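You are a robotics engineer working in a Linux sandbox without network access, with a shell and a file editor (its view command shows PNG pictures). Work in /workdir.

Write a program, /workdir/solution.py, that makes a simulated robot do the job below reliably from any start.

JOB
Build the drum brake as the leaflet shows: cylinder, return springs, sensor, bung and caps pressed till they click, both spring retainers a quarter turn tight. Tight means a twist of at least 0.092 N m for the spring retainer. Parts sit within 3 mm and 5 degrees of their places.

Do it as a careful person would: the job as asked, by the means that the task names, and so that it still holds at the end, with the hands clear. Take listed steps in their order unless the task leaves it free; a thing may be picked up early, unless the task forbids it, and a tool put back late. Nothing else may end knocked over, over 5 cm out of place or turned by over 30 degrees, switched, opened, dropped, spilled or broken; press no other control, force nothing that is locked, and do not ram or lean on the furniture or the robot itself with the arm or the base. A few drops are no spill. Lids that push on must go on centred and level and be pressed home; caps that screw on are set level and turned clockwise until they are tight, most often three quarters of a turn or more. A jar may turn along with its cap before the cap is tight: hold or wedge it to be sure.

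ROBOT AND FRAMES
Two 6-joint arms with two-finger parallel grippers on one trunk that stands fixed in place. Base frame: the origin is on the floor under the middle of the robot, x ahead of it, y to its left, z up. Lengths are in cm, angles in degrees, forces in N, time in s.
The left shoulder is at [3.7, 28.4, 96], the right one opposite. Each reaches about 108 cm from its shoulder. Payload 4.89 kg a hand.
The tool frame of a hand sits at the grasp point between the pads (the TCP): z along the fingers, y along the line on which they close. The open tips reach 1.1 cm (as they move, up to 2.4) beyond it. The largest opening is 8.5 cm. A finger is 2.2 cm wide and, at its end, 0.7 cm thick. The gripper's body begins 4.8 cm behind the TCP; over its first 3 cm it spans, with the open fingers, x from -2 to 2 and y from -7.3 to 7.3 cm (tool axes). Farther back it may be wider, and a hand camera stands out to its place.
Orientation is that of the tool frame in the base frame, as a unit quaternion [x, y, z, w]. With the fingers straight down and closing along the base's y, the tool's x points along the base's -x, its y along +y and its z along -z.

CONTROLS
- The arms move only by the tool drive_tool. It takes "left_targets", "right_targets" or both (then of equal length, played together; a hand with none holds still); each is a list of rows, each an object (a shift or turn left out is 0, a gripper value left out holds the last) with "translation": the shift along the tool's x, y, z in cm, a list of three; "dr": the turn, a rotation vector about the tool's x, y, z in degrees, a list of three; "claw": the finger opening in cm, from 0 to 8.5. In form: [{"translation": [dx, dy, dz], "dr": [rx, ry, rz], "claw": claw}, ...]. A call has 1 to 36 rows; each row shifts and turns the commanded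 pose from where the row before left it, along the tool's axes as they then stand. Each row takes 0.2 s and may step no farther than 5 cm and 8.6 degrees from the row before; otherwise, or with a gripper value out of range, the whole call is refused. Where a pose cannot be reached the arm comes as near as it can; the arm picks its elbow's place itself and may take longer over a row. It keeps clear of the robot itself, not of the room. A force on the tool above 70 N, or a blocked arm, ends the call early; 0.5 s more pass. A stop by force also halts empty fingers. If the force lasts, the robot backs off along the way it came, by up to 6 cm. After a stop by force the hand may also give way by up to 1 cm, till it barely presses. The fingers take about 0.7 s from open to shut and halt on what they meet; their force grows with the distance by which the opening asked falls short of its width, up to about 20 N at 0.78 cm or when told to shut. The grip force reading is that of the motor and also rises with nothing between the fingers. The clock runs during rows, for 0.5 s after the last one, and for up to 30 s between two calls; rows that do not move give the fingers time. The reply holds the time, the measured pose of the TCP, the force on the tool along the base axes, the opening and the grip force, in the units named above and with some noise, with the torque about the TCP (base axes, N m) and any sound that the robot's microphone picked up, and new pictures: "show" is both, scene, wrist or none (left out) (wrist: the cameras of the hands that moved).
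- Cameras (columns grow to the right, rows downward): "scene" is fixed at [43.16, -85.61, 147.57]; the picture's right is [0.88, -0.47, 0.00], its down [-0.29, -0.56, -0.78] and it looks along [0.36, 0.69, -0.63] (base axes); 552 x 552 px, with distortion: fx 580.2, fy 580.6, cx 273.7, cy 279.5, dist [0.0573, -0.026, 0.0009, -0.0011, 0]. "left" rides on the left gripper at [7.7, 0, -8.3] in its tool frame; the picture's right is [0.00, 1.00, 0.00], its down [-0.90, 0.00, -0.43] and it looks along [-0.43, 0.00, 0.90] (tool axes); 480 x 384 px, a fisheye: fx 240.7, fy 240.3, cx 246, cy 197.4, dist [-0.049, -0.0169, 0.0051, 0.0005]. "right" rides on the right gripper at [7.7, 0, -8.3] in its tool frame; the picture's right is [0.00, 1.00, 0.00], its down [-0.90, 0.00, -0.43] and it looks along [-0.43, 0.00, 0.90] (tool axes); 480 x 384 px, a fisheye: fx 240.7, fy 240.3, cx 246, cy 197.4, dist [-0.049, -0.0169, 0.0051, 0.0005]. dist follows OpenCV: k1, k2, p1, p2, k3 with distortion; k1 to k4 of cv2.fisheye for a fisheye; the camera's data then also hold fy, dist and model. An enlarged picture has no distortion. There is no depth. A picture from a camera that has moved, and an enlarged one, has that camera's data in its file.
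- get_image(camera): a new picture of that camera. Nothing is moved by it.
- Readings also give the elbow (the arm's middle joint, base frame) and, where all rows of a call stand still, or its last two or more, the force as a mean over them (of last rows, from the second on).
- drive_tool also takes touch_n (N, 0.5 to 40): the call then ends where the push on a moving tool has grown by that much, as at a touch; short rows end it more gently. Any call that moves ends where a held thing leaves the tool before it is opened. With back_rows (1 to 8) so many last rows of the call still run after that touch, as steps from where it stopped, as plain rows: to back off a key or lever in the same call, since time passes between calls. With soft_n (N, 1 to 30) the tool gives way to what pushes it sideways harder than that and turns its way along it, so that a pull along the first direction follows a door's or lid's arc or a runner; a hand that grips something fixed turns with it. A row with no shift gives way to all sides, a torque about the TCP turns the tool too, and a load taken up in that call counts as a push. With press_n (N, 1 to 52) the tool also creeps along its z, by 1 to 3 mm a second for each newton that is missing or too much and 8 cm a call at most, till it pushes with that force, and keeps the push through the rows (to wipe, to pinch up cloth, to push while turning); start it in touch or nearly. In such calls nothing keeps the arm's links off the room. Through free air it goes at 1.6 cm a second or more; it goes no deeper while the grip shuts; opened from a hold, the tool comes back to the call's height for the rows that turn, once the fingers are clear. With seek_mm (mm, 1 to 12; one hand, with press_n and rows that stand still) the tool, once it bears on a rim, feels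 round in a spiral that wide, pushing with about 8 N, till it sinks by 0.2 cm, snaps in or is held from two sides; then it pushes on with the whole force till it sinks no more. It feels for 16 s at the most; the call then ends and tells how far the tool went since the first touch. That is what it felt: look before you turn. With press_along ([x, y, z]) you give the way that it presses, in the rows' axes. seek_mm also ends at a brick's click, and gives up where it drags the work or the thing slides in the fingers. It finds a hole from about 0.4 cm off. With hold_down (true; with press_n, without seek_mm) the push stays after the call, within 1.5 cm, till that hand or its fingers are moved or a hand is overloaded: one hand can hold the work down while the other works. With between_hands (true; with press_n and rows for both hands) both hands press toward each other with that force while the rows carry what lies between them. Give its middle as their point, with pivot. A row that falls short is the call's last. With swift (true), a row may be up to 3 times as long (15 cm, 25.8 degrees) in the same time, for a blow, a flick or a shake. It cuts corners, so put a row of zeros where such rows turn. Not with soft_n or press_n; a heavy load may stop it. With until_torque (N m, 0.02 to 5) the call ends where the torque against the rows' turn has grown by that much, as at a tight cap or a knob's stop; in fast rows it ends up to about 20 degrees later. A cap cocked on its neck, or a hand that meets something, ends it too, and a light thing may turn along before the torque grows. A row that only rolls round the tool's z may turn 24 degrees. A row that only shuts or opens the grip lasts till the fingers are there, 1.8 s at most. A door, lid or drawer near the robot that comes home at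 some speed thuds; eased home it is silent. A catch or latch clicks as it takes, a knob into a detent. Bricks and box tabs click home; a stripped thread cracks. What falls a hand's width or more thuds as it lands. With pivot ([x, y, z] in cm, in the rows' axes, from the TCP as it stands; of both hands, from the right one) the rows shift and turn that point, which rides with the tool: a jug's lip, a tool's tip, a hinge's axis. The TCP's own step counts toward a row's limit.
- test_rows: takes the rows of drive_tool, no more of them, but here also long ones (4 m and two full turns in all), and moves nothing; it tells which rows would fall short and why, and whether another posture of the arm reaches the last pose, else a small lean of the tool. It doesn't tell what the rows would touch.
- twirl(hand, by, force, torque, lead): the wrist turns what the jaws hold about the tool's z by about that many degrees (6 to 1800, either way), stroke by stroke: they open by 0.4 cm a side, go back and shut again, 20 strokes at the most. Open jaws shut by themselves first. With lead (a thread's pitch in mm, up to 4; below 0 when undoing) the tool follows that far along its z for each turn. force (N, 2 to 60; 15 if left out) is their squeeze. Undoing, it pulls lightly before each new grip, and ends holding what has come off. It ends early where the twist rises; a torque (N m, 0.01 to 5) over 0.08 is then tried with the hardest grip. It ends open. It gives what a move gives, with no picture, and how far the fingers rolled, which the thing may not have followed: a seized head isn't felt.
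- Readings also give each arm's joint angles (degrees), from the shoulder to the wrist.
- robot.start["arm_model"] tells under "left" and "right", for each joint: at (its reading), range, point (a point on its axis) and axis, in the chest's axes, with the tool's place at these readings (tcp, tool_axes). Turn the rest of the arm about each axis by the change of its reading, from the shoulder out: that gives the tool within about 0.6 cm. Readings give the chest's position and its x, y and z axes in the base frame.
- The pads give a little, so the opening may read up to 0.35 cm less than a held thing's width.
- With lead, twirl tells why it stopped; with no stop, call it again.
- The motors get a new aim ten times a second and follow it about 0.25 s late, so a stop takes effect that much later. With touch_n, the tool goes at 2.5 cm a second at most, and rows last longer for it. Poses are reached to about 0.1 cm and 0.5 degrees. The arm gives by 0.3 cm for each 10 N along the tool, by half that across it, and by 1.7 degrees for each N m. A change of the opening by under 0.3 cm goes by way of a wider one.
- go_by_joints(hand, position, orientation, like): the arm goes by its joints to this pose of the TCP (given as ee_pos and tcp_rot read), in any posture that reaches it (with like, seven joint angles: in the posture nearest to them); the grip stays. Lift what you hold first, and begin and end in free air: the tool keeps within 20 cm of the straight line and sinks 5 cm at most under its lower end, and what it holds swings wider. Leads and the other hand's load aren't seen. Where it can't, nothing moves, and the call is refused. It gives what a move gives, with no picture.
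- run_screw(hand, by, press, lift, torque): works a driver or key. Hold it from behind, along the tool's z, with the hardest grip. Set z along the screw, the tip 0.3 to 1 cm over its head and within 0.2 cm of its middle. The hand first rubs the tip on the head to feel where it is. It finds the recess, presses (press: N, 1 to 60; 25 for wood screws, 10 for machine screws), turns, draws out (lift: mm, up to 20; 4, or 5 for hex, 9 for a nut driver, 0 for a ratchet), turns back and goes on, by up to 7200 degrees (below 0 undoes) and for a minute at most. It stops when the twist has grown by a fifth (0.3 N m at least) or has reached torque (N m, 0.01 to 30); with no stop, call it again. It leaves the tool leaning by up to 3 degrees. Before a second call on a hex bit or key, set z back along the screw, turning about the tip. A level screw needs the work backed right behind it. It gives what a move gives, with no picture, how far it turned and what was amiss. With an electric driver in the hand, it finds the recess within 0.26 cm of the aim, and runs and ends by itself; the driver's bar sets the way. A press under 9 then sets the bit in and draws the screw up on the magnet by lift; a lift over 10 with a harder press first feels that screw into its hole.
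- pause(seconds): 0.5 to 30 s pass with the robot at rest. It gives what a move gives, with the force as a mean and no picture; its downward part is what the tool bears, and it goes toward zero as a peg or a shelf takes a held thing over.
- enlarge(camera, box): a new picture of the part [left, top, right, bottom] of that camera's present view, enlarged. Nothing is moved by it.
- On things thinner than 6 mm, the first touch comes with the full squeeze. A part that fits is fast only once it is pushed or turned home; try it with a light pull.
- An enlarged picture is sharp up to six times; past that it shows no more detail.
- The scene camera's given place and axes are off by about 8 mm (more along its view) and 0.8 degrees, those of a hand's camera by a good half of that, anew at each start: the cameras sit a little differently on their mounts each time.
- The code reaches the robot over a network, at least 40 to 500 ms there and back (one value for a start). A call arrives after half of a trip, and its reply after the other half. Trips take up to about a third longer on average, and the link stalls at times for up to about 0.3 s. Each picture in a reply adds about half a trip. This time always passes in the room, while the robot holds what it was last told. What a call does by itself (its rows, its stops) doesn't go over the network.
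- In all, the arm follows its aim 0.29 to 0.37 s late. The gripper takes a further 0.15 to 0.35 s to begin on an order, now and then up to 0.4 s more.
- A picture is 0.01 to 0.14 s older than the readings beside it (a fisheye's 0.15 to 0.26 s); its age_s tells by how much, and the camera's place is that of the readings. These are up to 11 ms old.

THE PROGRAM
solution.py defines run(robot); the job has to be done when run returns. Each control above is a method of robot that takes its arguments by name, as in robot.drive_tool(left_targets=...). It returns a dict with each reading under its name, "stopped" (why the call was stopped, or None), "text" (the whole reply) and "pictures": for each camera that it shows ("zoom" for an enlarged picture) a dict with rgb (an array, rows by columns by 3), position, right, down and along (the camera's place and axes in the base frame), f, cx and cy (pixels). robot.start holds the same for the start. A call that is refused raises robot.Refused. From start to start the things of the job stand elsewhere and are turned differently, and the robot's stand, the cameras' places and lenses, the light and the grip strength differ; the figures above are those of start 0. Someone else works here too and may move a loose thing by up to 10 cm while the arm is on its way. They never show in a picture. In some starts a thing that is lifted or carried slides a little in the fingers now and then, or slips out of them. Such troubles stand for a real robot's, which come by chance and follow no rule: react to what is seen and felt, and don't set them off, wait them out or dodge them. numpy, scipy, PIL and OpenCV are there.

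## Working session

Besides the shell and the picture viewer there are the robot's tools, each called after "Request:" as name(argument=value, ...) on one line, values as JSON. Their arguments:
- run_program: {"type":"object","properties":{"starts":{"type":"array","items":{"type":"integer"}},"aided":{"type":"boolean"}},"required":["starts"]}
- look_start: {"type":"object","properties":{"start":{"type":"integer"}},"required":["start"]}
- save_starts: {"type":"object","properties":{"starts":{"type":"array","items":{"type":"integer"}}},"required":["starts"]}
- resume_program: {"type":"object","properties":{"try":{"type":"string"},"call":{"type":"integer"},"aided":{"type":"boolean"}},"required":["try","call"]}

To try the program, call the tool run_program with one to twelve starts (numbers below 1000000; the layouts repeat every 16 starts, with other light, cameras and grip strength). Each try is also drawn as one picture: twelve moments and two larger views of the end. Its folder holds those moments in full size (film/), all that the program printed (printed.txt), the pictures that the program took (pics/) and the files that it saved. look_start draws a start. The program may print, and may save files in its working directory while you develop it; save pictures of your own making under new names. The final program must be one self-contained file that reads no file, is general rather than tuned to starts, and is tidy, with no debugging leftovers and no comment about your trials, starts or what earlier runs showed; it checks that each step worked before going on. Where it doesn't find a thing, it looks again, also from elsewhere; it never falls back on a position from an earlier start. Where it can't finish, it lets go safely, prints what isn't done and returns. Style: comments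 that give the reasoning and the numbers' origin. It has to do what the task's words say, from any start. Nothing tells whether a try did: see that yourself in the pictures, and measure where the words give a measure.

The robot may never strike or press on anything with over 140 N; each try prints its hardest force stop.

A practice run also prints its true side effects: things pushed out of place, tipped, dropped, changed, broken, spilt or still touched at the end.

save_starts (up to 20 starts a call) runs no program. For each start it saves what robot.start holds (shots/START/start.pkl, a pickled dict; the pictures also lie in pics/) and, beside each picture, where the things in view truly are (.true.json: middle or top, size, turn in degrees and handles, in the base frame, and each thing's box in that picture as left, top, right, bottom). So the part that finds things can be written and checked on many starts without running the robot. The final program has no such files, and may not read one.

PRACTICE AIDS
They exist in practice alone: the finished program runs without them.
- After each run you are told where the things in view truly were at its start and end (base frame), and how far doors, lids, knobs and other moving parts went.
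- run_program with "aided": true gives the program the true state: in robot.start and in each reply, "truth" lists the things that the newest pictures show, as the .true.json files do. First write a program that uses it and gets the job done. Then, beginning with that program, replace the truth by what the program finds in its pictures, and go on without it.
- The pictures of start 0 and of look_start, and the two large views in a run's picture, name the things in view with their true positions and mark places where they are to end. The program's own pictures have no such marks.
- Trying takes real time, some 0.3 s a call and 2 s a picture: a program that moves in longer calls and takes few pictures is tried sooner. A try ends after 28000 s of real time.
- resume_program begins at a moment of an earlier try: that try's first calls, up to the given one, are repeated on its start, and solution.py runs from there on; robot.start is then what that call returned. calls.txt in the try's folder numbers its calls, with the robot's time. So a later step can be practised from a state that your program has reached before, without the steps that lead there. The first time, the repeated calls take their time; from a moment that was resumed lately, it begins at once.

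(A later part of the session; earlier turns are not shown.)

```bash
cd /workdir; cat src/k_work.py
```

```text
# ---------------------------------------------------------------------------- handling

ATTEMPTS = 10
PLUMB = unit((-0.12, 0, -1))  # the arm gives in such a way that a push aimed thus bears straight down
TIGHT = 0.12  # N m: the 0.092 that are asked for, and twice the noise of a mean of three readings


def steepest(tool):
    """The steepest way along which the pads can slide past the part's sides."""
    return unit(tool.R[2, 1] * tool.R[:, 1] - Z)


def in_hand(arm, views):
    """The best fit of the held part. The pads square it up and centre it, but it may slide and turn on them."""
    body, pose, (across, closing, ahead) = arm.part.body, arm.part.pose, arm.pose.R.T
    slid = [pose.shifted(x * across + z * ahead) for x, z in ((0, 0.5), (0, 1), (0, -0.5), (0.6, 0), (-0.6, 0), (1.2, 0), (-1.2, 0))]
    swung = [pose.turned(turn(closing, degrees), arm.pose(2 * Z)) for degrees in (6, -6, 15, -15, 30, -30, 55, -55)]
    fit, *others = (Fit(body, guess, views, belief=(guess, arm.pose.R, (0.6, 0.1, 0.6, 20, 20, 5)), most=300)
                    for guess in [pose, *slid, *swung])
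    return max([fit, *others], key=lambda one: one.score * min(0.5 + one.seen, 1) + 0.04 * (one is fit))


def shown(arm, degrees):
    """How much of the held part is to be seen from opposite the hand's camera, or so many degrees to one side of that."""
    body, eye = arm.part.body, turn(Z, degrees) @ (-15, 0, -8)
    points = arm.hold(thinned(body.skin, 1000))
    points = points[~arm.hand.body.hides(points, eye, 9)]
    return len(np.unique(((points @ frame(Z, eye))[:, :2] * 4).round(), axis=0))


def seen_from_wrist(arm, view):
    """Where the hand's own camera shows the held part's outline, in cm across its line of sight."""
    body, pose = arm.part.body, arm.part.pose
    sight = frame(arm.pose.R[:, 1], arm.part.middle - view.eye.p)
    fit = Fit(body, pose, [view], (0.25, 0.1), belief=(pose, sight, (0.5, 0.01, 0.01, 0.1, 2, 0.1)))
    return (fit.pose(thinned(body.skin, 50)) - arm.pose.p) @ sight[:, 0], fit.score


def insert(arm, goal, way):
    """Push the held part this way, and feel for the hole if it bears on a rim; whether it went home."""
    kind = arm.part.kind

    def short():
        return (goal.p - arm.pose.p) @ way

    def note(what):  # DEBUG
        log('  ', what, arm.pose.p - goal.p, arm.force, 'CLICK' * arm.ears.clicked)  # DEBUG

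    def caught():
        return kind.clicks and arm.ears.clicked

    def home():  # a catch or a thread begins up to 3 mm above the seat
        return caught() or short() < (0.45 if kind is RETAINER else 0.25)

    def push(force):
        for _ in range(4):
            before = short()
            arm.press(way, force, rows=5)
            note(f'p{force}')  # DEBUG
            if home() or before - short() < 0.3:
                return

    if not home():
        arm.move(goal, pace=0.2, touch_n=4)
    note('down')  # DEBUG
    for force in (6, 12) if kind.clicks else (6,):  # from about 15 N on, parts slide in the fingers
        if not caught():
            push(force)
    if not home():
        arm.press(way, 10, seek_mm=3)
        note('seek')  # DEBUG
    return home()


def flatten_pawl(arm, goal):
    """The pawl tips toward its tail by 5 degrees, and its cap would catch before it has pressed it flat.

    A cap only catches when it is centred; so it presses the pawl down while it is held to one side on the pin.
    The push is taken off before it goes back, because a cap that catches under load springs off again.
    """
    def entered():  # else it bears on the pin's point
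        return arm.pose.p[2] < goal.p[2] + 0.2

    arm.move(goal, pace=0.1, touch_n=2)
    for radius in (0.08, 0.16):
        if not entered():
            circle = [arm.pose.shifted(radius * way) for way in bearing(np.arange(0, 400, 40))]
            arm.drive([*circle, arm.pose], **arm.pushing(-Z, 1.5))
    log('   enter', arm.pose.p - goal.p, arm.force, arm.ears.clicked)  # DEBUG
    centred = arm.pose
    for lift in (0.08, 0.04, 0):
        if arm.ears.clicked or not entered():
            return
        for way, force, rows in ((-Y, 4.5, 4), (PLUMB, 6, 8), (PLUMB, 1, 8)):
            arm.press(way, force, rows)
            log('   ', force, arm.pose.p - goal.p, arm.force, arm.ears.clicked)  # DEBUG
        arm.move(arm.pose.shifted(lift * Z))
        for _ in range(8):
            if not arm.ears.clicked and arm.pose.p[1] < centred.p[1] + 0.03:
                arm.move(arm.pose.shifted(0.1 * Y), pace=0.05)
        log('   back', arm.pose.p - goal.p, arm.force, arm.ears.clicked)  # DEBUG


def tighten(arm, seat):
    """Turn a retainer to its stop. It draws itself down by 2.7 mm on the way; the last steps are small,
    because the pads ride over its flutes at about 0.17 N m."""
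    arm.move(arm.pose.turned(turn(-Z, 72), seat.p), rest=1, **arm.pushing(-Z, 4))
    near, twists = arm.pose, []
    for degrees in range(2, 100, 2):
        arm.move(near.turned(turn(-Z, degrees), seat.p))
        twists.append(arm.torque[2] + np.cross((arm.pose.p - seat.p) / 100, arm.force)[2])
        if sum(twists[-3:]) / 3 > TIGHT - 0.015 * (degrees > 40):
            log('  twist', np.array(twists))  # DEBUG
            return
    log('  twist', np.array(twists))  # DEBUG
    raise Trouble('it did not get tight')


class Fitter:
    """Brings the parts to their seats, one at a time."""

    def __init__(self, arms):
        self.arms, self.ears, self.eyes = arms, arms[0].ears, Eyes(arms)
        self.bench = self.eyes.bench
        self.last = None  # the part in work, where it was last known to be
        self.tried = []   # the grasps that were tried on it

    def access(self, tool, width, part):
        """How wide the jaws best open to get to this grasp and away from it, and the way there; None if there is none."""
        bench = self.bench
        for space, way in ((bench.relief, steepest(tool)), (bench.hollows(), tool.z)):
            for slack, margin in ((2.0, 0.7), (1.3, 0.5), (0.9, 0.3), (3.5, 0.3), (5, 0.3), (SLACK, 0)):
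                opening = min(width + slack, WIDE_OPEN)
                points = tool(hand_at(round(opening, 1)).fingers) - np.outer((0, 0.4, 0.8, 1.5, 2.5, 4), way)[:, None]
                if (space.gap(points, margin).min() > 0.04 and bench.relief.gap(points[-1], 0) > 0
                        and part.body.distance(part.pose.inv(points)).min() > 0.05 + margin / 3):
                    return opening, way
        return None

    def way_out(self, arm):
        """The shortest level shift that draws the held part from under the brake without meeting anything."""
        bench, part = self.bench, arm.part
        roof = Relief.level(0).plus([(PLATE, bench.brake)] + [(one.body, one.pose) for one in bench.parts if one.seated])
        points = np.vstack([part.pose(thinned(part.body.skin, 500)), arm.pose(thinned(arm.hand.fingers, 300))]) + 0.25 * Z
        # what it costs to brush against each thing; a loose one gives way
        things = [(10, *thing) for thing in bench.fixed] + [(10 if one.seated else 2.5, one.body, one.pose) for one in bench.parts]
        least, best = np.inf, None
        for way in bearing(np.arange(0, 360, 15)):
            brushing = 0
            for length in np.arange(0, 40, 0.25):
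                if brushing + length >= least:
                    break
                moved = points + length * way
                brushing += sum(cost for cost, body, at in things if body.distance(at.inv(moved), 0.1).min() < 0.05)
                under, *close = (roof.gap(moved, margin) < -0.2 for margin in (0, 0.2, 0.4, 0.7))
                if not under and brushing + length + sum(close) < least:
                    least, best = brushing + length + sum(close), length * way
        return best

    def pick(self, part, plan):
        """Take the part up; the arm that holds it."""
        bench, kind = self.bench, part.kind
        self.last = part
        bench.update(remove=part)
        bench.missed.append(part.middle)
        arm, tool, width, gripped = first(
            (choice for choice in plan.pick_ups(part.pose)
             if all(np.greater(choice[1].gap(old), (0.6, 20)).any() for old in self.tried) and self.access(*choice[1:3], part)),
            'no hand can get at it')
        self.tried.append(tool)
        opening, way = self.access(tool, width, part)
        arm.travel(tool.shifted(-4 * way), bench.skyline, claw=opening, rest=2)
        fit = Fit(part.body, part.pose, [arm.look(outline(part.body, part.pose, 0.6))], screens=bench.fixed + bench.things(),
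                  belief=(part.pose, np.eye(3), (0.2, 0.2, 0.01, 0.3, 0.3, 3)))
        log('  pre', arm.name, tool.z, arm.opening, gripped.gap(part.pose)[1], fit.score, fit.seen, *kind.offset(fit.pose, part.pose))  # DEBUG
        if fit.seen > 0.2 and (fit.score < 0.35 or not kind.alike(fit.pose, part.pose, 0.25, 5)):
            raise Trouble('it is not where it was seen')
        for goal in (tool.shifted(-1.2 * way), tool):
            if arm.move(goal, pace=0.5, touch_n=5)['stopped'] and arm.pose.gap(tool)[0] > 0.25:
                raise Trouble('the fingers met something on their way down')
        part.pose = gripped
        arm.take(part, width)
        if kind.alike(part.pose, plan.seat, kind.depth + 0.3, 15) or kind.offset(part.pose, plan.seat)[0] < 0.4:
            lifted = out = arm.pose.shifted((kind.depth + 0.3) * plan.seat.z)  # it sits wrong and has to come out again
        else:
            lifted = arm.pose.shifted(0.25 * Z)
            out = lifted.shifted(self.way_out(arm))
        if arm.move(lifted, out, out.shifted(-2.5 * way), pace=0.5, touch_n=12)['stopped']:
            raise Trouble('it did not come free')
        bench.missed.clear()
        return arm

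    def inspect(self, arm):
        """Measure how the part lies in the fingers: the hand's own camera looks between them from one side,
        the other hand's from the other. Gives what the own camera saw, to tell later whether the part has slid."""
        skyline, other, part = self.bench.skyline, arm.other, arm.part
        other.park(skyline)
        aslant = arm.side * min(5 * part.body.radius, 40)
        if shown(arm, aslant) < 0.4 * shown(arm, 70 * arm.side):
            aslant = 70 * arm.side
        station = Pose(self.bench.brake((-5 * arm.side, -7, 13)), turn(Z, -aslant) @ frame(arm.side * X, -Z))
        arm.travel(station.shifted(max(2 - arm.headroom(station, skyline), 0) * Z), skyline)
        post = other.aimed(part.middle, max(18, 2.9 * part.body.radius), sight_line(90 * arm.side, 32), 90 - 90 * arm.side, 0)
        post = post.shifted(max(1.5 - other.headroom(post, skyline), 0) * Z)
        while other.room(post) < 4:
            post = post.advanced(-1)
        other.travel(post, skyline, claw=WIDE_OPEN, rest=2)
        views = [one.look(outline(part.body, part.pose, 1.0)) for one in (arm, other)]
        fit = in_hand(arm, views)
        log('  insp', fit.score, fit.weakest, fit.seen, (arm.pose.inv @ fit.pose)(part.body.centre) - arm.hold(part.body.centre), rotvec(arm.pose.R.T @ fit.pose.R @ arm.hold.R.T), 'w', arm.opening)  # DEBUG
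        if fit.score > 0.35:
            part.pose = right_way_round(part.kind, fit.pose, views)
            arm.hold = arm.pose.inv @ part.pose
        seen = seen_from_wrist(arm, views[0])
        other.park(skyline)
        if fit.score <= 0.35:
            raise Trouble('it could not be made out in the fingers')
        return seen

    def hand_over(self, giver, meeting, grasp, width):
        taker, part, skyline = giver.other, giver.part, self.bench.skyline
        giver.travel(meeting, skyline)
        tool = part.pose @ grasp
        taker.travel(tool.advanced(-AWAY), skyline, claw=min(width + 1.6, WIDE_OPEN))
        try:
            for goal in (tool.advanced(-2.5), tool):
                if taker.move(goal, pace=0.5, touch_n=6)['stopped']:
                    raise Trouble('the hands met while passing it over')
            taker.take(part, width)
            giver, taker = taker, giver
        finally:  # the hand that is left without the part draws back
            taker.let_go(max(width, float(taker.opening)) + 1.6 * bool(taker.part))
            taker.move(taker.pose.advanced(-AWAY), pace=2)
        return giver

    def set_down(self, arm, tool):
        part = arm.part
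        arm.travel(tool.shifted(2 * Z), self.bench.skyline)
        arm.move(tool.shifted(-0.05 * Z), pace=0.2, touch_n=3)
        self.release(arm)
        return self.eyes.find(part.kind, part)

    def release(self, arm):
        width = max(arm.width, float(arm.opening))
        opening, way = self.access(arm.pose, width, arm.part) or (width + SLACK, arm.pose.z)
        arm.let_go(opening)
        arm.move(arm.pose.shifted(-4 * way), pace=0.8)

    @contextlib.contextmanager
    def steadying(self, arm):
        """This hand holds the cylinder down meanwhile: a push of 7 N at the bore would tip it out of its catch."""
        lean = frame(arm.side * X, (0.2, -0.65 * arm.side, -1))
        tool = Pose(self.bench.brake(CYLINDER.seats[0]((CYLINDER.body.high + 0.6) * Z)), lean).advanced(-tip_reach(0))
        arm.travel(tool.advanced(-AWAY).shifted(0.6 * Z), self.bench.skyline, claw=0)
        try:
            if arm.move(tool.shifted(0.6 * Z), pace=0.5, touch_n=5)['stopped']:
                raise Trouble('the hand that was to steady the cylinder met something')
            arm.move(tool, pace=0.15, touch_n=3)
            arm.press(PLUMB, 8)
            arm.press(PLUMB, 25, rows=5, hold_down=True)
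            log('  steady', arm.pose.p - tool.p, arm.force)  # DEBUG
            yield
        finally:
            arm.move(arm.pose.shifted(-1.8 * PLUMB), pace=0.3)
            arm.move(tool.advanced(-AWAY).shifted(1.5 * Z), pace=1)

    def bring(self, arm, goal, seat, seen):
        """Whether the part went into its seat and was let go there; if not, it is still held."""
        part = arm.part
        start = goal.shifted((part.kind.depth + 0.35) * seat.z)
        arm.travel(start.shifted(3 * Z), self.bench.skyline, rest=1)
        now = seen_from_wrist(arm, arm.look(outline(part.body, part.pose, 1.0)))
        log('  slid', abs(now[0] - seen[0]).max(), seen[1], now[1])  # DEBUG
        if abs(now[0] - seen[0]).max() > 0.08 + 0.01 * part.body.radius or now[1] < 0.6 * seen[1]:
            return False
        if not arm.move(start, pace=0.5, touch_n=5)['stopped']:
            with self.steadying(arm.other) if part.kind is PISTON else contextlib.nullcontext():
                arm.settle(start, free=seat.z)
                self.ears.clicked = False
                if self.over_pawl(part.kind, seat):
                    flatten_pawl(arm, goal)
                if insert(arm, goal, -seat.z):
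                    if part.kind is RETAINER:
                        tighten(arm, seat)
                    self.release(arm)
                    return True
                arm.move(start, pace=0.5)
        arm.move(start.shifted(3 * Z), pace=0.5)
        return False

    def press_home(self, plan, most):
        """Press on top of a part, harder than the grip on its sides allows; whether that made it click."""
        arm, tool = first(plan.pushes(), 'there is no room to press on it')
        arm.travel(tool.shifted(2 * Z), self.bench.skyline, claw=0)
        self.ears.clicked = False
        arm.move(tool, pace=0.2, touch_n=4)
        for force in range(8, most + 1, 8):
            if not self.ears.clicked:
                arm.press(PLUMB, force, rows=5)
                log('   top', plan.kind.name, force, arm.pose.p - tool.p, self.ears.clicked)  # DEBUG
        arm.move(tool.shifted(3 * Z), pace=1)
        return self.ears.clicked

    def mend(self):
        """A pop tells that an earlier catch has let go: press on those parts, the nearest first, until one clicks again."""
        bench = self.bench
        caught = [part for part in bench.parts[:-1] if part.seated and part.kind.clicks]
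        for _ in range(ATTEMPTS):
            if not self.ears.pops:
                return
            where = self.ears.pops.pop()
            for part in sorted(caught, key=lambda one: norm(one.pose(one.body.skin) - where).min()):
                with contextlib.suppress(Trouble):
                    if self.press_home(Plan(part.kind, part.pose, self.arms, bench), 16):
                        break

    def over_pawl(self, kind, seat):
        return kind is CAP and seat.p[1] > self.bench.brake.p[1]

    def pawl_tilt(self):
        """By how many degrees the fitted pawl is seen to be turned from its seat."""
        bench, seat = self.bench, self.bench.brake @ PAWL.seats[0]
        screens = [thing for thing in bench.fixed + bench.things() if thing[0] is not PAWL.body] + [(CAP.body, self.last.pose)]
        fit = Fit(PAWL.body, seat, self.eyes.views_of(Part(PAWL, seat, 0), 1.0), (0.5, 0.25, 0.12, 0.08), screens)
        log('  pawl', fit.score, rotvec(seat.R.T @ fit.pose.R))  # DEBUG
        return fit.pose.gap(seat)[1]

    def check(self, kind, seat):
        """Look at the seat from two sides. The pawl tips until its cap holds it down; the narrow lever's roll is hard to see."""
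        views = self.eyes.views_of(Part(kind, seat, 0), 1.0)
        part = self.bench.judged(kind, seat, views, reaches=(0.5, 0.25, 0.12, 0.08))
        log('  check', part.score, (part.middle - seat(kind.body.centre)) @ seat.R, rotvec(seat.R.T @ kind.like(part.pose, seat).R))  # DEBUG
        if part.score < 0.3 or not kind.alike(right_way_round(kind, part.pose, views), seat, 0.28, 15 if kind is LEVER else 8):
            raise Trouble('it does not sit right')
        if kind.clicks and not self.ears.clicked:
            raise Trouble('its catch let go again')
        part.seated = True
        self.bench.update(add=part)

    def attempt(self, plan, fussy):
        kind, seat = plan.kind, plan.seat
        known = [] if self.last else self.bench.loose(kind)
        arm = self.pick(min(known, key=lambda part: norm(part.middle - seat.p), default=None)
                        or self.eyes.find(kind, self.last), plan)
        for _ in range(8):
            seen = self.inspect(arm)
            step, where = plan.next_step(arm, arm.width)
            log('  step', step)  # DEBUG
            if step == 'hand over':
                arm = self.hand_over(arm, *where)
            elif step == 'set down':
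                arm = self.pick(self.set_down(arm, where), plan)
            elif self.bring(arm, where, seat, seen):
                self.tried.clear()
                if kind.clicks and not self.ears.clicked and not self.press_home(plan, 40):
                    raise Trouble('it did not click')
                if fussy and self.over_pawl(kind, seat) and self.pawl_tilt() > 4:  # 5 are allowed; 1 is for the fit's error
                    raise Trouble('the pawl under it is not flat')
                return self.check(kind, seat)
        raise Trouble('it would not go in')

    def free_hands(self):
        """After a trouble: what rests on something is let go there, what hangs in the air is laid on the bench."""
        bench = self.bench
        for arm in sorted(self.arms, key=lambda one: not one.part):
            part = arm.part
            if part and arm.opening < 0.15:
                arm.let_go(0)
            elif part:
                if bench.relief.gap(part.pose(part.body.skin), 0) > 0.8:
                    tools = stacked([Pose(p, DOWN) for p in bench.brake(lattice(range(-56, 57, 2), range(-12, 13, 2), [BENCH + 2.6]))])
                    crowd = sum(bench.relief.height(tools.p, margin) > bench.level + 0.1 for margin in (2, 4, 7))
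                    tool = tools[(crowd + arm.strain(tools, bench.skyline) + norm(tools.p - arm.pose.p) / 100).argmin()]
                    arm.travel(tool.shifted((3 + 2 * part.body.radius) * Z), bench.skyline)
                    arm.move(tool, pace=0.4, touch_n=4)
                self.release(arm)
                continue
            if arm.headroom(arm.pose, bench.skyline) < 0:
                arm.move(arm.pose.advanced(-4), pace=0.8)

    def fit(self, kind, seat):
        plan = Plan(kind, seat, self.arms, self.bench)
        self.last, self.tried, self.ears.clicked = None, [], False
        for attempt in range(ATTEMPTS):
            try:
                if self.last:
                    self.free_hands()
                return self.attempt(plan, fussy=attempt < ATTEMPTS // 2)
            except Trouble as trouble:
                print(f'{kind.name}: {trouble}')
        raise Trouble(f'the {kind.name} could not be fitted')


def withdraw(arm):
    """Lower what the hand still holds until it rests, let go, and get clear of the work."""
    with contextlib.suppress(Trouble):
        if arm.part:
            arm.move(arm.pose.shifted(-30 * Z), pace=0.5, touch_n=4)
    if arm.part:
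        arm.let_go(arm.opening + SLACK)
    arm.park(Relief.level(WORK_HEIGHT + 15))


def run(robot):
    ears = Ears()
    arms = [Arm(robot, 'left', ears), Arm(robot, 'right', ears)]
    arms[0].other, arms[1].other = arms[1], arms[0]
    to_do = [(kind, seat) for kind in KINDS for seat in kind.seats]
    try:
        fitter = Fitter(arms)
        fitter.eyes.take_stock()
        while to_do:
            kind, seat = to_do[0]
            fitter.fit(kind, fitter.bench.brake @ seat)
            to_do.pop(0)
            fitter.mend()
        print('The brake is built.')
    except (Trouble, Missing) as trouble:
        print(f'Stopped: {trouble}. Not fitted: {", ".join(kind.name for kind, _ in to_do)}.')
    for arm in arms:
        withdraw(arm)
```

```bash
cd /workdir; ./build dev; cat solution.py; cat src/e_arm.py
```

```text
RESUME=None;STOP='none'
exec(open('/workdir/dev/hook.py').read())
exec(open('/workdir/dev/t_build.py').read())


# ---------------------------------------------------------------------------- the arms

class Relief:
    """The height of everything on the bench over a millimetre grid."""

    LOW, SHAPE = np.array([30, -90]), (1100, 1800)

    def __init__(self, heights):
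        self.maps = {0: heights}  # by the margin that is kept round things; in hundredths of a cm

    @classmethod
    def level(cls, height):
        return cls(np.full(cls.SHAPE, round(100 * height), np.int16))

    def cells(self, points):
        return tuple(np.clip((points[..., i] - self.LOW[i]) * 10, 0, self.SHAPE[i] - 1).astype(int) for i in (0, 1))

    def plus(self, things):
        heights = self.maps[0].copy()
        for body, pose in things:
            points = pose(body.shell)
            np.maximum.at(heights, self.cells(points), (100 * points[:, 2]).astype(np.int16))
        return Relief(heights)

    def height(self, points, margin=0.1):
        cells = round(10 * margin)
        if cells not in self.maps:
            square = int(0.42 * cells)  # squares and crosses add up to an octagon
            grown = cv2.dilate(self.maps[0], np.ones((2 * square + 1,) * 2, np.uint8))
            cross = cv2.getStructuringElement(cv2.MORPH_CROSS, (3, 3))
            self.maps[cells] = cv2.dilate(grown, cross, iterations=cells - square)
        return self.maps[cells][self.cells(points)] / 100

    def gap(self, points, margin):
        """How far the points could sink before one comes down within the margin of something."""
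        return (points[..., 2] - self.height(points, margin)).min(-1)

    def gaps(self, poses, points, margin):
        """The same for each of a long stack of poses."""
        return np.concatenate([[]] + [self.gap(some(points), margin) for some in poses.batches()])


class Hollows(Relief):
    """A relief and, on it, things by their true shapes, so that there is room under them. It is much slower."""

    def __init__(self, relief, things):
        super().__init__(relief.maps[0])
        self.things = things

    def gap(self, points, margin):
        nearest = np.min([body.distance(at.inv(points)).min(-1) for body, at in self.things], 0)
        return np.minimum(super().gap(points, margin), nearest - margin / 2 - 0.05)


DOWN = turn(Y, 180)
WIDE_OPEN = 8.5
REACH = 80.6  # upper arm and forearm make 81.7; a stretched arm is unsteady
ROLL = 168    # the last joint turns 175 degrees either way
TILT = 75     # a hand that leans more sideways brings two wrist joints into line
PARKED = 56   # how far to its side a hand waits; the other arm stays 24 cm short of that


class Ears:
    """What the microphone tells of the catches: they snap as they take, and pop as they let go."""

    def __init__(self):
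        self.clicked = False  # whether the catch of the part in work holds
        self.pops = []        # where the hand was when some other catch let go

    def listen(self, reply, place):
        for sound in re.findall('snap|pop', reply.get('heard') or ''):
            if sound == 'pop' and not self.clicked:
                self.pops.append(place)
            self.clicked = sound == 'snap'


class Arm:
    """One arm with its gripper and camera. Link lengths are those of robot.start['arm_model']."""

    def __init__(self, robot, name, ears):
        self.robot, self.name, self.ears = robot, name, ears
        self.side = 1 if name == 'left' else -1
        self.base = np.array([6, 42 * self.side, 96])
        self.home = Pose([58, PARKED * self.side, 104], DOWN)
        self.other = self.cast = None
        self.part = self.hold = self.width = None  # what the hand holds, its pose in the tool's frame, its width there
        self.read(robot.start)
        self.lens = robot.start['pictures'][name]
        self.mount = self.pose.inv @ Pose(self.lens['position'], frame(self.lens['down'], self.lens['along']))

    def read(self, reply):
        position, rotation, self.force, self.torque, self.opening = (
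            np.array(reply[f'{self.name}_{key}'])
            for key in ('ee_pos', 'tcp_rot', 'wrist_force', 'torque', 'gripper_width'))
        self.pose = Pose(position, Rotation.from_quat(rotation).as_matrix())

    def call(self, control, **arguments):
        """Use one of the robot's controls, and listen meanwhile."""
        try:
            reply = control(**arguments)
        except self.robot.Refused as refusal:
            raise Trouble(f'a call was refused: {refusal}') from refusal
        self.ears.listen(reply, self.pose.p)
        return reply

    @property
    def hand(self):
        return hand_at(round(float(self.opening), 1))

    def wrist(self, p, z):
        """Where the wrist is, the way of the link that leads to it, and the end of the forearm."""
        wrist = p - 24.2 * z
        out = wrist - self.base
        across = bearing(heading(out) + self.side * np.degrees(np.arcsin(13.4 / np.maximum(norm(out[..., :2]), 14))) + 90)
        link = unit(np.cross(z, across))
        return wrist, link, wrist - 10 * link + 13.4 * self.side * across

    def posture(self, tool):
        """How far the arm stretches and the last joint rolls to bring the tool there."""
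        _, link, end = self.wrist(tool.p, tool.z)
        return norm(end - self.base), np.degrees(np.arctan2(dot(tool.R[..., 1], link), -dot(tool.R[..., 0], link)))

    def reaches(self, tool):
        stretch, roll = self.posture(tool)
        return (stretch < REACH) & (stretch > 28) & (abs(roll) < ROLL) & (angle(tool.z, -Z) < TILT)

    def rolled(self, p, z, roll):
        """The tool's pose with the last joint at this angle."""
        link = self.wrist(p, z)[1]
        roll = np.radians(roll)[..., None]
        return Pose(p, frame(np.sin(roll) * link - np.cos(roll) * np.cross(z, link), z))

    def joints(self, tool):
        """The middles of the three wrist joints; their housings stay within 7 cm of them."""
        wrist, link, end = self.wrist(tool.p, tool.z)
        return np.stack([wrist, wrist - 10 * link, end], -2)

    def strain(self, tool, relief):
        """A cost for working near the arm's limits; infinite beyond them, or with the wrist too close to something."""
        (stretch, roll), joints = self.posture(tool), self.joints(tool)
        across = np.maximum((-self.side * joints[..., 1]).max(-1), -self.side * tool.p[..., 1])
        possible = self.reaches(tool) & self.reaches(tool.shifted(4 * Z)) & (relief.gap(joints, 7) > 8) & (across < PARKED - 24)
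        cost = 0.2 * np.maximum(stretch - 78, 0) + 0.5 * (roll / ROLL) ** 4 + 0.04 * np.maximum(across - 10, 0)
        return np.where(possible, cost, np.inf)

    def room(self, tool, other_tool=None):
        """The distance left to the other arm, both taken as chains of balls."""
        middles = [(0, 0, 0), (0, 0, -7), (8, 0, -10), (0, 0, -16)]
        radii = np.array([4, 7.5, 3.5, 5.5, 7, 7, 7])
        mine, its = (np.concatenate([pose(middles), arm.joints(pose)], -2)
                     for arm, pose in ((self, tool), (self.other, other_tool or self.other.pose)))
        return (norm(mine[..., None, :] - its) - radii[:, None] - radii).min((-1, -2))

    def headroom(self, tool, relief):
        """How far the hand and its load could sink, with a wide berth round everything."""
        points = [self.hand.corners, hand_at(WIDE_OPEN).corners, self.hand.rest]
        if self.part:
            points.append(self.hold(thinned(self.part.body.skin, 300)))
        return np.minimum(relief.gap(tool(np.vstack(points)), 2), relief.gap(self.joints(tool), 7) - 7)

    def drive(self, poses, claw=None, rest=0, **options):
        """Go through these poses, a row each, and stand still for some more."""
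        steps = [a.inv @ b for a, b in zip([self.pose, *poses], poses)]
        rows = [{'translation': s.p.tolist(), 'dr': rotvec(s.R).tolist()} for s in steps] + [{} for _ in range(rest)]
        if claw is not None:
            rows[0]['claw'] = float(claw)
        for calls_left in range(-(-len(rows) // 36), 0, -1):
            count = len(rows) // calls_left
            reply = self.call(self.robot.drive_tool, **{f'{self.name}_targets': rows[:count]}, **options)
            rows = rows[count:]
            self.read(reply)
            self.other.read(reply)
            for arm in (self, self.other):
                if arm.part:
                    arm.part.pose = arm.pose @ arm.hold
                    if arm.opening < 0.15:
                        raise Trouble('it slipped out of the fingers')
            if reply['stopped']:
                break
        return reply

    def move(self, *goals, pace=4.8, **options):
        """Go straight from goal to goal, by at most pace cm a row."""
        poses = []
        for a, b in zip([self.pose, *goals], goals):
            length, degrees = a.gap(b)
            count = int(max(length / pace, degrees / 8.4)) + 1
            poses += [a.toward(b, (i + 1) / count) for i in range(count)]
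        return self.drive(poses, **options)

    def pushing(self, way, force):
        """The options that make a call keep up this push."""
        return {'press_n': force, 'press_along': (way @ self.pose.R).tolist()}

    def press(self, way, force, rows=3, **options):
        return self.drive([], rest=rows, **self.pushing(way, force), **options)

    def take(self, part, width):
        """Shut the jaws on a part; the pads give, so the opening may read 0.35 cm less than its width."""
        self.drive([], claw=0, rest=2)
        self.part, self.hold, self.width = part, self.pose.inv @ part.pose, width
        if not max(width - 0.45, 0.15) < self.opening < width + 0.4:
            raise Trouble(f'the jaws shut to {self.opening:.1f} cm instead of {width:.1f}')

    def let_go(self, opening):
        self.part = None
        self.drive([], claw=min(opening, WIDE_OPEN), rest=2)

    def settle(self, goal, within=0.06, free=np.zeros(3)):
        """Correct until the tool is there, except along the free way. The joints move in steps of about 1 mm."""
        for attempt in range(8):
            off = goal.p - self.pose.p
            if norm(off - free * (off @ free)) < within + 0.005 * attempt and self.pose.gap(goal)[1] < 0.5:
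                return
            self.move(goal)

    def route(self, goal, relief):
        """Poses that lead to the goal, no higher than needed and without passing the last joint's stop."""
        first, last = self.posture(self.pose)[1], self.posture(goal)[1]
        swivel = np.hypot(last - first, angle(self.pose.z, goal.z)) + 0.7 * norm(goal.p - self.pose.p)
        share = np.linspace(0, 1, int(max(norm(goal.p - self.pose.p) / 3.5, swivel / 7.8)) + 2)[:, None]
        path = self.rolled(self.pose.p + share * (goal.p - self.pose.p),
                           unit(self.pose.z + share * (goal.z - self.pose.z)), first + share[:, 0] * (last - first))
        if self.part:  # a load is carried low, so that it does not fall far if it slips
            path.p[:, 2] = min(self.pose.p[2], goal.p[2])
        needed = ndimage.maximum_filter1d(path.p[:, 2] - self.headroom(path, relief) + 1.5, 3)
        heights = np.maximum(path.p[:, 2], needed)
        path.p[:, 2] = np.minimum(np.maximum.accumulate(heights), np.maximum.accumulate(heights[::-1])[::-1])
        for _ in range(2):  # up there the arm reaches less far
            beyond = np.maximum(self.posture(path)[0] - REACH, 0)
            path.p -= beyond[:, None] * unit((path.p - self.base) * (1, 1, 0))
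        return path

    def hindered(self, goal, relief, other_tool=None):
        """Whether the other arm is in the way to the goal."""
        here, between, there = (self.room(tool, other_tool).min() for tool in (self.pose, self.route(goal, relief), goal))
        return between < min(4, here - 0.5, there - 0.5) or there < 1

    def travel(self, goal, relief, **options):
        if self.hindered(goal, relief):
            if self.other.part:
                raise Trouble("the arms are in each other's way")
            self.other.park(relief)
        reply = self.move(*self.route(goal, relief), goal, pace=2 if self.part else 4.8, **options)
        if reply['stopped'] or self.pose.gap(goal)[0] > 1.5: log(reply['text'], goal.p, goal.R, self.other.pose.R)  # DEBUG
        if reply['stopped'] or self.pose.gap(goal)[0] > 1.5:
            raise Trouble(f'the {self.name} arm did not arrive: {reply["stopped"] or "it fell short"}')

    def park(self, relief):
        if self.pose.gap(self.home)[0] > 2:
            self.move(*self.route(self.home, relief), self.home)

    def look(self, points):
        """An enlarged picture that just takes in these points; 80 px is the least box that adds detail."""
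        eye = self.pose @ self.mount
        pixels = View(self.lens, eye).project(points)
        size = np.array(self.lens['rgb'].shape[1::-1])
        half = np.clip(np.ptp(pixels, axis=0).max(), 80, 330) / 2
        middle = np.clip((pixels.min(0) + pixels.max(0)) / 2, half, size - half)
        reply = self.call(self.robot.enlarge, camera=self.name, box=np.r_[middle - half, middle + half].tolist())
        view = View(reply['pictures']['zoom'], eye)
        view.tool, view.cast = self.pose, self.cast
        view.screens = [(arm.hand.body, arm.pose) for arm in (self, self.other)]
        return view

    def aimed(self, target, distance, sight, spin, off):
        """Tool poses whose camera sees the target along this line, so many degrees toward the fingers."""
        inward = frame(bearing(spin), sight) @ turn(Y, off)
        return Pose(target - distance * sight - inward @ self.mount.p, inward)


def sight_line(azimuth, elevation):
    dip = np.radians(elevation)[..., None]
    return np.cos(dip) * bearing(azimuth) - np.sin(dip) * Z


def ball(middle, radius):
    return middle + radius * unit(lattice(*[(-1, 0, 1)] * 3))
```

```bash
cd /workdir; cat src/i_plans.py src/j_eyes.py
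```

```text
# ---------------------------------------------------------------------------- choosing grasps

SLACK = 0.5   # the least by which the jaws open wider than the part
AWAY = 12     # from so far back a hand goes straight along its fingers to get close to the other
CHANGE = 5.0  # the cost of setting a part down or handing it over; a hand that leans by 35 degrees costs 1


def leaning(tools):
    """The cost of a leaning hand; it may not lean so far that one finger has to get under the part."""
    tilt = angle(tools.z, -Z)
    return np.where((tilt < 62) & (abs(tools.R[..., 2, 1]) < 0.6), (tilt / 35) ** 2, np.inf)


def effort(tools, widths, relief, care):
    """What it costs to have the opened hand at each of these poses; infinite where it does not fit.

    care is the cost of each millimetre by which the fingers come closer than two to something.
    """
    lean = leaning(tools)
    cost = np.full(len(lean), np.inf)
    for width in np.unique(widths):
        hand = hand_at(round(width + SLACK, 1))
        fit = np.flatnonzero((widths == width) & np.isfinite(lean))
        for points, around, under in ((hand.corners, 0, 0), (hand.rest, 0.9, 0.5), (hand.fingers, 0, 0)):
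            fit = fit[relief.gaps(tools[fit], points, around) > under]
        cost[fit] = lean[fit]
        for around, under, more in ((0.5, 0.1, 0.7), (0.2, 0.1, care), (0.1, 0.05, care)):
            fit = fit[relief.gaps(tools[fit], hand.fingers, around) < under]
            cost[fit] += more
    return cost


def grasps_on(kind, grip):
    """Tool poses that put the pads on a grip's line, and their costs: a long bite near the balance holds best."""
    length, along, tip = norm(grip.b - grip.a), unit(grip.b - grip.a), tip_reach(grip.width)
    if length > 2.5:
        choices = np.linspace(0, 1, int(length / 0.8) | 1)[1:-1], [0], (0.25, 0.38, 0.6, 1.0)
    else:
        choices = [0.5], np.linspace(-1.12, 1.12, 9) if kind not in SHOES else [0], (-0.2, 0.05, 0.25, 0.4, 0.6, 0.95)
    pitches = [90] if kind.round and grip.closing[2] else range(0, 360, 15)  # about its axis, all are the same
    share, aside, depth, pitch = lattice(*choices, np.radians(pitches)).T[..., None]
    if length > 2.5:  # on a thin bar, only the corner of a leaning pad can reach past the middle
        corner = (0.4 - PAD_HALF * abs(np.cos(pitch))) / np.maximum(abs(np.sin(pitch)), 0.1)
        depth = np.where(depth < 0.3, np.minimum(depth, corner), depth)
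    R = frame(grip.closing, np.cos(pitch) * along + np.sin(pitch) * np.cross(grip.closing, along))
    middle = grip.a + share * length * along
    tools = Pose(middle - aside * R[..., 0] - (tip - depth) * R[..., 2], R)
    line = tools.inv(stations(grip.a, grip.b, 0.05))
    inside = np.minimum(PAD_HALF - abs(line[..., 0]), tip - line[..., 2])
    cover, bite = 0.05 * (inside > 0.05).sum(1), inside.max(1)
    good = np.flatnonzero((cover > min(0.4 * length, 0.6)) & (bite > 0.22) & ((length <= 2.5) | (abs(tools.z @ along) < 0.75)))
    skin = kind.body.skin
    wider = skin[abs((skin - grip.a) @ grip.closing) > grip.width / 2 + 0.05]
    points = tools[good].inv(np.vstack([thinned(skin, 40), thinned(wider, 500)]))
    hands = [hand_at(round(grip.width + more, 1)).whole for more in (0.3, SLACK + 0.3)]
    good = good[np.all([hand.distance(points, 0.1).min(1) > 0.06 for hand in hands], 0)]
    lever = norm(np.cross(middle[good] - kind.balance, grip.closing)) + abs(aside[good, 0])
    return tools[good], grip.cost + 0.8 / np.minimum(cover[good], 2) + 0.4 / np.minimum(bite[good], 0.8) + 0.35 * lever


def all_ways(kind, pose, tools):
    """These grasps on a part at this pose, for every turn of it that looks the same."""
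    return stacked([pose @ same @ tools for same in kind.turns])


def tip_height(tools, opening):
    x, y, z = abs(tools.R[..., 2, :]).T
    return tools.p[..., 2] - PAD_HALF * x - (opening / 2 + 0.7) * y - tip_reach(opening) * z


class Grasps:
    """Ways to hold a kind of part: tool poses in its frame, with their widths and costs.

    taking and leaving are the costs, by rest, turn and grasp, of taking the part from the bare
    bench and of leaving it there. It may be let go a few mm up, where a finger is in the way.
    """

    def __init__(self, kind, tools, widths, costs):
        self.tools, self.widths, self.costs = stacked(tools), np.hstack(widths), np.hstack(costs)
        self.taking, self.leaving = np.zeros((2, len(kind.rests), len(kind.turns), len(self.costs)), np.float32)
        for (i, rest), (j, same) in itertools.product(enumerate(kind.rests), enumerate(kind.turns)):
            poses = kind.lying(rest) @ same @ self.tools
            fall = np.maximum(0.1 - tip_height(poses, self.widths + SLACK), 0)
            lean = np.where(poses(CAMERA_CORNERS)[..., 2].min(1) > 0.6, leaning(poses), np.inf)
            self.taking[i, j] = np.where(fall == 0, lean, np.inf)
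            self.leaving[i, j] = np.where(fall < 0.8, lean + 3 * fall, np.inf)


@functools.lru_cache(maxsize=1)
def all_grasps(kind):
    flips = [Pose()] if kind.round else [Pose(), Pose(R=turn(Z, 180))]
    return Grasps(kind, *zip(*[(tools @ flip, np.full(len(costs), grip.width), costs)
                               for grip in kind.grips for tools, costs in [grasps_on(kind, grip)] for flip in flips]))


def side_by_side(givers, takers):
    """Which pairs of grasps on one part are likely to leave each other room, at the fingertips and at the palms."""
    tips, palms = (cdist(givers.advanced(length).p, takers.advanced(length).p) for length in (2.4, -6))
    return (abs(givers.z @ takers.z.T + 0.3) < 0.5) & (tips > 3.2) & (palms > 12.6)


class Plan:
    """What it costs to bring a part from any grasp to its seat, with changes of grasp on the way if need be."""

    def __init__(self, kind, seat, arms, bench):
        self.kind, self.seat, self.arms, self.bench = kind, seat, arms, bench
        self.grasps = grasps = all_grasps(kind)
        seating, taking, leaving = self.seating(grasps)[1].min(1), grasps.taking.min(1), grasps.leaving.min(1)
        self.value = grasps.costs + seating  # by arm and grasp
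        for _ in range(3):
            self.onward = CHANGE + (taking + self.value.min(0)).min(1)  # by rest
            by_bench = (leaving + self.onward[:, None]).min(0)
            by_hand = [self.handing(value) for value in self.value[::-1]]
            self.value = grasps.costs + np.minimum(np.minimum(seating, by_bench), by_hand)

    def handing(self, value):
        """For each grasp, the cost of going on by the other hand, whose grasps have this value."""
        tools = self.grasps.tools
        takers = cheapest(value)[0]
        takers = takers[np.unique(np.c_[3 * tools.z, tools.advanced(2).p / 1.5][takers].round(), axis=0, return_index=True)[1]]
        cost = np.full(len(value), np.inf)
        for some in np.array_split(takers, 1 + len(takers) // 30):
            cost = np.minimum(cost, np.where(side_by_side(tools, tools[some]), value[some], np.inf).min(1, initial=np.inf))
        return CHANGE + cost

    def efforts(self, tools, widths, care=CHANGE, space=None):
        """By arm and pose."""
        cost = effort(tools, np.resize(widths, len(tools.p)), space or self.bench.relief, care)
        fit = np.isfinite(cost)
        costs = np.tile(cost, (2, 1))
        for arm, own in zip(self.arms, costs):
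            own[fit] += arm.strain(tools[fit], self.bench.relief)
        return costs

    def seating(self, grasps, care=CHANGE):
        """The tool's poses at the seat, and their costs by arm, turn and grasp."""
        goals = all_ways(self.kind, self.seat, grasps.tools)
        costs = 1.5 * self.efforts(goals, grasps.widths, care).reshape(2, len(self.kind.turns), -1)
        if self.kind is RETAINER:  # the last joint does the twisting
            costs[..., (angle(grasps.tools.z, -Z) > 8) | (norm(grasps.tools.p[:, :2]) > 0.5)] = np.inf
        if self.kind is PISTON:  # wrist and camera keep to their side, as the other hand steadies the cylinder
            crowding = self.seat.inv(goals([(-5.5, 0, -8.3), (10, 0, -8.3)]))[..., 2].min(1) < -1.5 + care / 5
            costs[:, crowding.reshape(costs.shape[1:])] = costs[int(self.seat.z @ Y > 0)] = np.inf
        return goals, costs

    def pick_ups(self, pose):
        """(arm, tool pose, width, the part's pose once gripped) for a part that lies so, the best first.

        Where there is no plain way, the part is taken askew, and the jaws turn it as they shut; or the fingers reach in under something.
        """
        square, widths = all_ways(self.kind, pose, self.grasps.tools), self.grasps.widths
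        for space, askew in itertools.product((self.bench.relief, self.bench.hollows()), (0, 20, -20, 40, -40, 55, -55)):
            tools = Pose(square.advanced(2).p, turn(Z, askew) @ square.R).advanced(-2)
            costs = self.efforts(tools, widths, space=space) + np.tile(self.value, len(self.kind.turns))
            for arm, i in itertools.islice(zip(*cheapest(costs)), 400):
                gripped = tools[i] @ square[i].inv @ pose
                if not askew or space.gap(gripped(self.kind.body.skin), 0.2) > -0.25:
                    yield self.arms[arm], tools[i], widths[i % len(widths)], gripped

    def pushes(self):
        """(arm, tool pose) with the shut fingertips on top of the seated part, the best first."""
        azimuth, elevation, spin = lattice(range(0, 360, 30), (89, 75, 62), range(0, 360, 30)).T
        axes = frame(bearing(spin), sight_line(azimuth, elevation))
        tools = Pose(self.seat(self.kind.body.high * Z) - tip_reach(0) * axes[..., 2], axes)
        return ((self.arms[arm], tools[i]) for arm, i in zip(*cheapest(self.efforts(tools.shifted(0.6 * Z), 0))))

    def next_step(self, arm, width):
        """What is best done with the part as this arm holds it now, and where."""
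        held, own = Grasps(self.kind, [arm.hold.inv], [width], [0]), self.arms.index(arm)
        goals, seating = self.seating(held, care=0.4)
        seating = seating[own, :, 0]
        leaving = held.leaving[..., 0] + self.onward[:, None]
        handing = CHANGE + np.where(side_by_side(held.tools, self.grasps.tools)[0], self.value[1 - own], np.inf)
        steps = [(seating.min(), 'seat', [goals[seating.argmin()]]), (handing.min(), 'hand over', self.meetings(arm, handing))]
        steps += [(costs.min(), 'set down', self.spots(arm, width, rest, self.kind.turns[costs.argmin()]))
                  for rest, costs in enumerate(leaving)]
        steps.sort(key=operator.itemgetter(0))
        return first(((step, where) for cost, step, places in steps if cost < np.inf for where in places),
                     'it lies badly in the fingers')

    def spots(self, arm, width, rest, same):
        """Tool poses that leave the part at a free place on the bench, from where it can be taken in a better way."""
        bench, grasps, lying = self.bench, self.grasps, self.kind.lying(self.kind.rests[rest])
        tool = lying @ same @ arm.hold.inv
        tool = tool.shifted(max(0.16 - tip_height(tool, width + SLACK), 0) * Z)
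        costs = self.value[:, None] + grasps.taking[rest]
        taker, again, grasp = np.unravel_index(costs.argmin(), costs.shape)
        x, y, z, yaw = lattice(np.arange(-56, 57, 2), np.arange(BENCH_FRONT + 5, 14, 2), [BENCH], np.arange(0, 360, 30)).T
        places = Pose(bench.brake(np.c_[x, y, z]), frame(bearing(yaw), Z))
        footprint = lying(thinned(self.kind.body.skin, 60))
        free = np.flatnonzero(bench.relief.gaps(places, footprint, 1.5) > -0.1)
        places, y = places[free], y[free]
        edge = (places(footprint)[..., 0] - bench.brake.p[0] - BENCH_FRONT).min(1)
        costs = (self.efforts(places @ tool, width)[self.arms.index(arm)]
                 + self.efforts(places @ (lying @ self.kind.turns[again] @ grasps.tools[grasp]), grasps.widths[grasp])[taker]
                 + norm(places.p - bench.brake.p) / 30 + (bench.relief.gaps(places, footprint, 3.5) < -0.1)
                 + np.where(edge > 2, 8 / np.maximum(edge, 2), np.inf))
        yield from (places[i] @ tool for i in cheapest(costs)[0])

    def meetings(self, giver, costs):
        """(giver's pose, taker's grasp, width) for a hand-over, with both hands leaning alike toward each other."""
        taker, held, skyline = giver.other, giver.hold.inv, self.bench.skyline
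        for i in cheapest(costs)[0][:300]:
            grasp, width = self.grasps.tools[i], self.grasps.widths[i]
            hand, relative = hand_at(round(width + 1.6, 1)), giver.hold @ grasp
            points = np.vstack([relative.advanced(-back)(np.vstack([hand.fingers, hand.rest])) for back in (0, 2)])
            if giver.hand.whole.distance(points).min() < 0.3:
                continue
            x, y, z, yaw, lean = lattice(range(-20, 21, 10), (-10, -4), (12, 16, 20), range(-40, 41, 20), (-20, 0, 20)).T
            across = bearing(yaw + 90 * giver.side)
            axes = frame(across, np.tan(np.radians(lean))[:, None] * np.cross(across, Z) - Z)
            givers = Pose(self.bench.brake(np.c_[x, y, z]), axes @ frame(grasp.z - held.z, grasp.z + held.z).T @ held.R)
            takers = givers @ relative
            ease = giver.strain(givers, skyline) + taker.strain(takers, skyline) + z / 8 + abs(lean) / 20 + abs(x) / 100
            for j in cheapest(ease)[0][:100]:
                if (min(giver.headroom(givers[j], skyline), taker.headroom(takers[j], skyline)) > 1.5
                        and giver.room(givers[j]) > 5 and taker.room(takers[j].advanced(-AWAY), givers[j]) > 2
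                        and not giver.hindered(givers[j], skyline)
                        and not taker.hindered(takers[j].advanced(-AWAY), skyline, givers[j])):
                    yield givers[j], grasp, width


# ---------------------------------------------------------------------------- looking

SIGHTS = sight_line(*lattice(range(0, 360, 20), (25, 38, 50, 62, 75)).T)
SWEEP_SPAN = 14.5, 13


class Eyes:
    """Finds the parts with the hands' cameras: a sweep over the bench gives leads, close looks settle them."""

    def __init__(self, arms):
        self.arms = arms
        brake = locate_plate(arms)
        views, middles = self.sweep(brake, 0, Relief.level(brake.p[2] + 6))
        for arm, own in zip(arms, np.split(np.array(views), 2)):
            arm.cast = np.median([chroma(view.rgb[::9, ::9]) for view in own], (0, 1, 2))
            for view in own:
                view.cast = arm.cast
        beyond = [Chart(view, at, 24) for view, at in zip(views, middles) if norm(at - brake(25 * Y)) < 35]
        leaflet = find_leaflet(beyond, brake)
        if leaflet is None:
            raise Trouble("the leaflet's stand, which the hands have to keep clear of, was not found")
        self.bench = Bench(brake, leaflet)
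        self.swept = views, middles

    def sweep(self, brake, slant, relief):
        """Views that cover the bench with a good overlap, and their middles."""
        views, middles = [], []
        for arm in self.arms:
            arm.other.park(relief)
            for ahead, aside in ((-9, 13), (19, 13), (19, 32), (19, 51), (-9, 51), (-9, 32)):
                middles.append(brake((-aside * arm.side, ahead, BENCH + 1.3)))
                views.append(overview(arm, middles[-1], slant, relief))
        return views, middles

    def viewpoints(self, part, radius, earlier):
        """(arm, tool pose) with a free view of the part from another side than before, the best first."""
        middle, bench = part.middle, self.bench
        rays = part.pose(thinned(part.body.skin, 40))[:, None] - SIGHTS[:, None, None] * np.arange(0.5, 25, 0.5)[:, None]
        poor = (6 * (bench.relief.gap(rays, 0) < -0.1).mean(1) + abs(angle(SIGHTS, -Z) - 36) / 15
                + 3 * part.kind.bar * abs(SIGHTS @ part.pose.R[:, 0]))
        for view in earlier:
            poor += np.maximum(60 - angle(SIGHTS, middle - view.eye.p), 0) / 8
        sight, spin = lattice(range(len(SIGHTS)), range(0, 360, 30)).T
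        choices, costs = [], []
        for arm, distance, off in itertools.product(self.arms, max(17, 2.3 * radius) * np.array([1, 1.3, 1.7]), (-10, 5, 21)):
            if abs(off - 5) + np.degrees(np.arcsin(radius / distance)) < 27:  # else the fingers are in the picture
                tools = arm.aimed(middle, distance, SIGHTS[sight], spin, off)
                way = (norm(tools.p - arm.pose.p) / 30 + angle(tools.z, arm.pose.z) / 80 + (angle(tools.z, -Z) / 55) ** 4
                       + abs(arm.posture(tools)[1] - arm.posture(arm.pose)[1]) / 120)
                choices.append((arm, tools))
                costs.append(poor[sight] + distance / 7 + way + arm.strain(tools, bench.skyline))
        for i, j in zip(*cheapest(np.array(costs))):
            arm, tools = choices[i]
            if arm.headroom(tools[j], bench.skyline) > 1.5:
                yield arm, tools[j]

    def views_of(self, part, around):
        """Two views of where this part is thought to be, and of so many cm around it."""
        views, radius = [], part.body.radius + around
        while len(views) < 2:
            arm, tool = first(self.viewpoints(part, radius, views), 'there is no place from which to see it')
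            if norm((arm.other.pose.p - part.middle)[:2]) < radius + 18:
                arm.other.park(self.bench.skyline)
            arm.travel(tool, self.bench.skyline, rest=2)
            views.append(arm.look(outline(part.body, part.pose, around)))
        return views

    def follow(self, lead):
        """The part that a close look shows at a lead, if any. The small round ones are easily taken for each other."""
        bench, views = self.bench, self.views_of(lead, 1.8)
        kinds = [kind for kind in KINDS if kind is lead.kind or kind.round and lead.kind.round]
        rivals = bench.identify(kinds, views, [lead.middle] * 2, (1.5, 1.5), tries=6)
        rivals.append(bench.judged(lead.kind, lead.pose, views))
        top = max(part.score for part in rivals)
        best = {part.kind: part for part in sorted(rivals, key=SCORE) if part.kind is lead.kind or part.score > top - 0.15}
        part = max((bench.polished(part, views) for part in best.values()), key=SCORE)
        if sum(norm(part.middle - place) < 1 for place in bench.missed) > 2:  # perhaps it only looks like the part
            part.score = min(part.score, SURE - 0.03)
        return part

    def searches(self, kind, last):
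        """Lists of leads: where it was last, round about there, and from ever new sweeps over the whole bench."""
        bench = self.bench
        if last:
            last.pose = last.pose.shifted(-max(bench.relief.gap(last.pose(last.body.skin), 0) - 0.2, 0) * Z)
            yield [last]
            arm = min(self.arms, key=lambda one: norm(one.base - last.middle))
            arm.other.park(bench.skyline)
            # it may have fallen on the bench, on the plate or on the parts there
            middles = [np.r_[last.middle[:2], bench.level + height] for height in (1.3, 4, 6.5)]
            views = [overview(arm, middles[0], slant, bench.skyline) for slant in (7 * Y, -7 * Y)]
            yield bench.identify([kind], views * 3, np.repeat(middles, 2, 0), (13, 13))
        else:
            yield bench.identify([kind], *self.swept, SWEEP_SPAN)
        for slant in (-10 * X, 9 * Y, -9 * Y, -16 * X):
            self.swept = self.sweep(bench.brake, slant, bench.skyline)
            yield bench.identify([kind], *self.swept, SWEEP_SPAN, tries=30)

    def find(self, kind, last=None):
        """Find a loose part of this kind that is not yet known; last is where it was lost sight of."""
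        bench, tried, seen = self.bench, [], []
        for searched, leads in enumerate(self.searches(kind, last), -bool(last)):
            for lead in sorted(leads, key=SCORE, reverse=True):
                if (lead is last or lead.score > 0.25) and not (
                        any(norm(lead.middle - other.middle) < 1.2 for other in tried)
                        or any(part.covers(lead.body, lead.pose, lead.middle + 40 * Z) for part in bench.parts)):
                    part = self.follow(lead)
                    tried += [lead] * (lead is not last)
                    seen += [part] * (part.kind is kind)
                    if part.score > SURE:
                        bench.update(add=part)
                        if part.kind is kind:
                            return part
            # The longer nothing better turns up, the likelier it is that a doubtful find was right.
            part = max(seen, key=SCORE, default=None)
            if part and part.score > SURE - 0.04 * searched:
                bench.update(add=part)
                return part
        raise Missing(f'no {kind.name} was found')

    def take_stock(self):
        """Find all parts, the large ones first, so that the hands can keep clear of them."""
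        for kind in sorted(KINDS, key=lambda one: -one.body.radius):
            with contextlib.suppress(Trouble, Missing):  # a hidden part is looked for again when its turn comes
                while len(self.bench.loose(kind)) < len(kind.seats):
                    self.find(kind)


def overview(arm, middle, slant, relief):
    """A view of 35 cm of the bench from 41 cm up; the hand leans a little, to reach farther."""
    lean = turn(Y, -15) @ frame(-arm.side * X, -Z) @ turn(Y, 8)
    up = 41 * Z + slant
    lean = swing(Z, up) @ lean
    tool = Pose(middle + up - lean @ arm.mount.p, lean)
    while arm.posture(tool)[0] > REACH - 1:
        tool = tool.shifted(-unit((tool.p - arm.base) * (1, 1, 0)))
    arm.travel(tool, relief, claw=WIDE_OPEN, rest=2)
    return arm.look(middle + lattice((-17.5, 17.5), (-17.5, 17.5), [0]))


def outline(body, pose, around):
    """Points that span a body and so many cm around it."""
    return ball(pose(thinned(body.skin, 200))[:, None], around).reshape(-1, 3)
```

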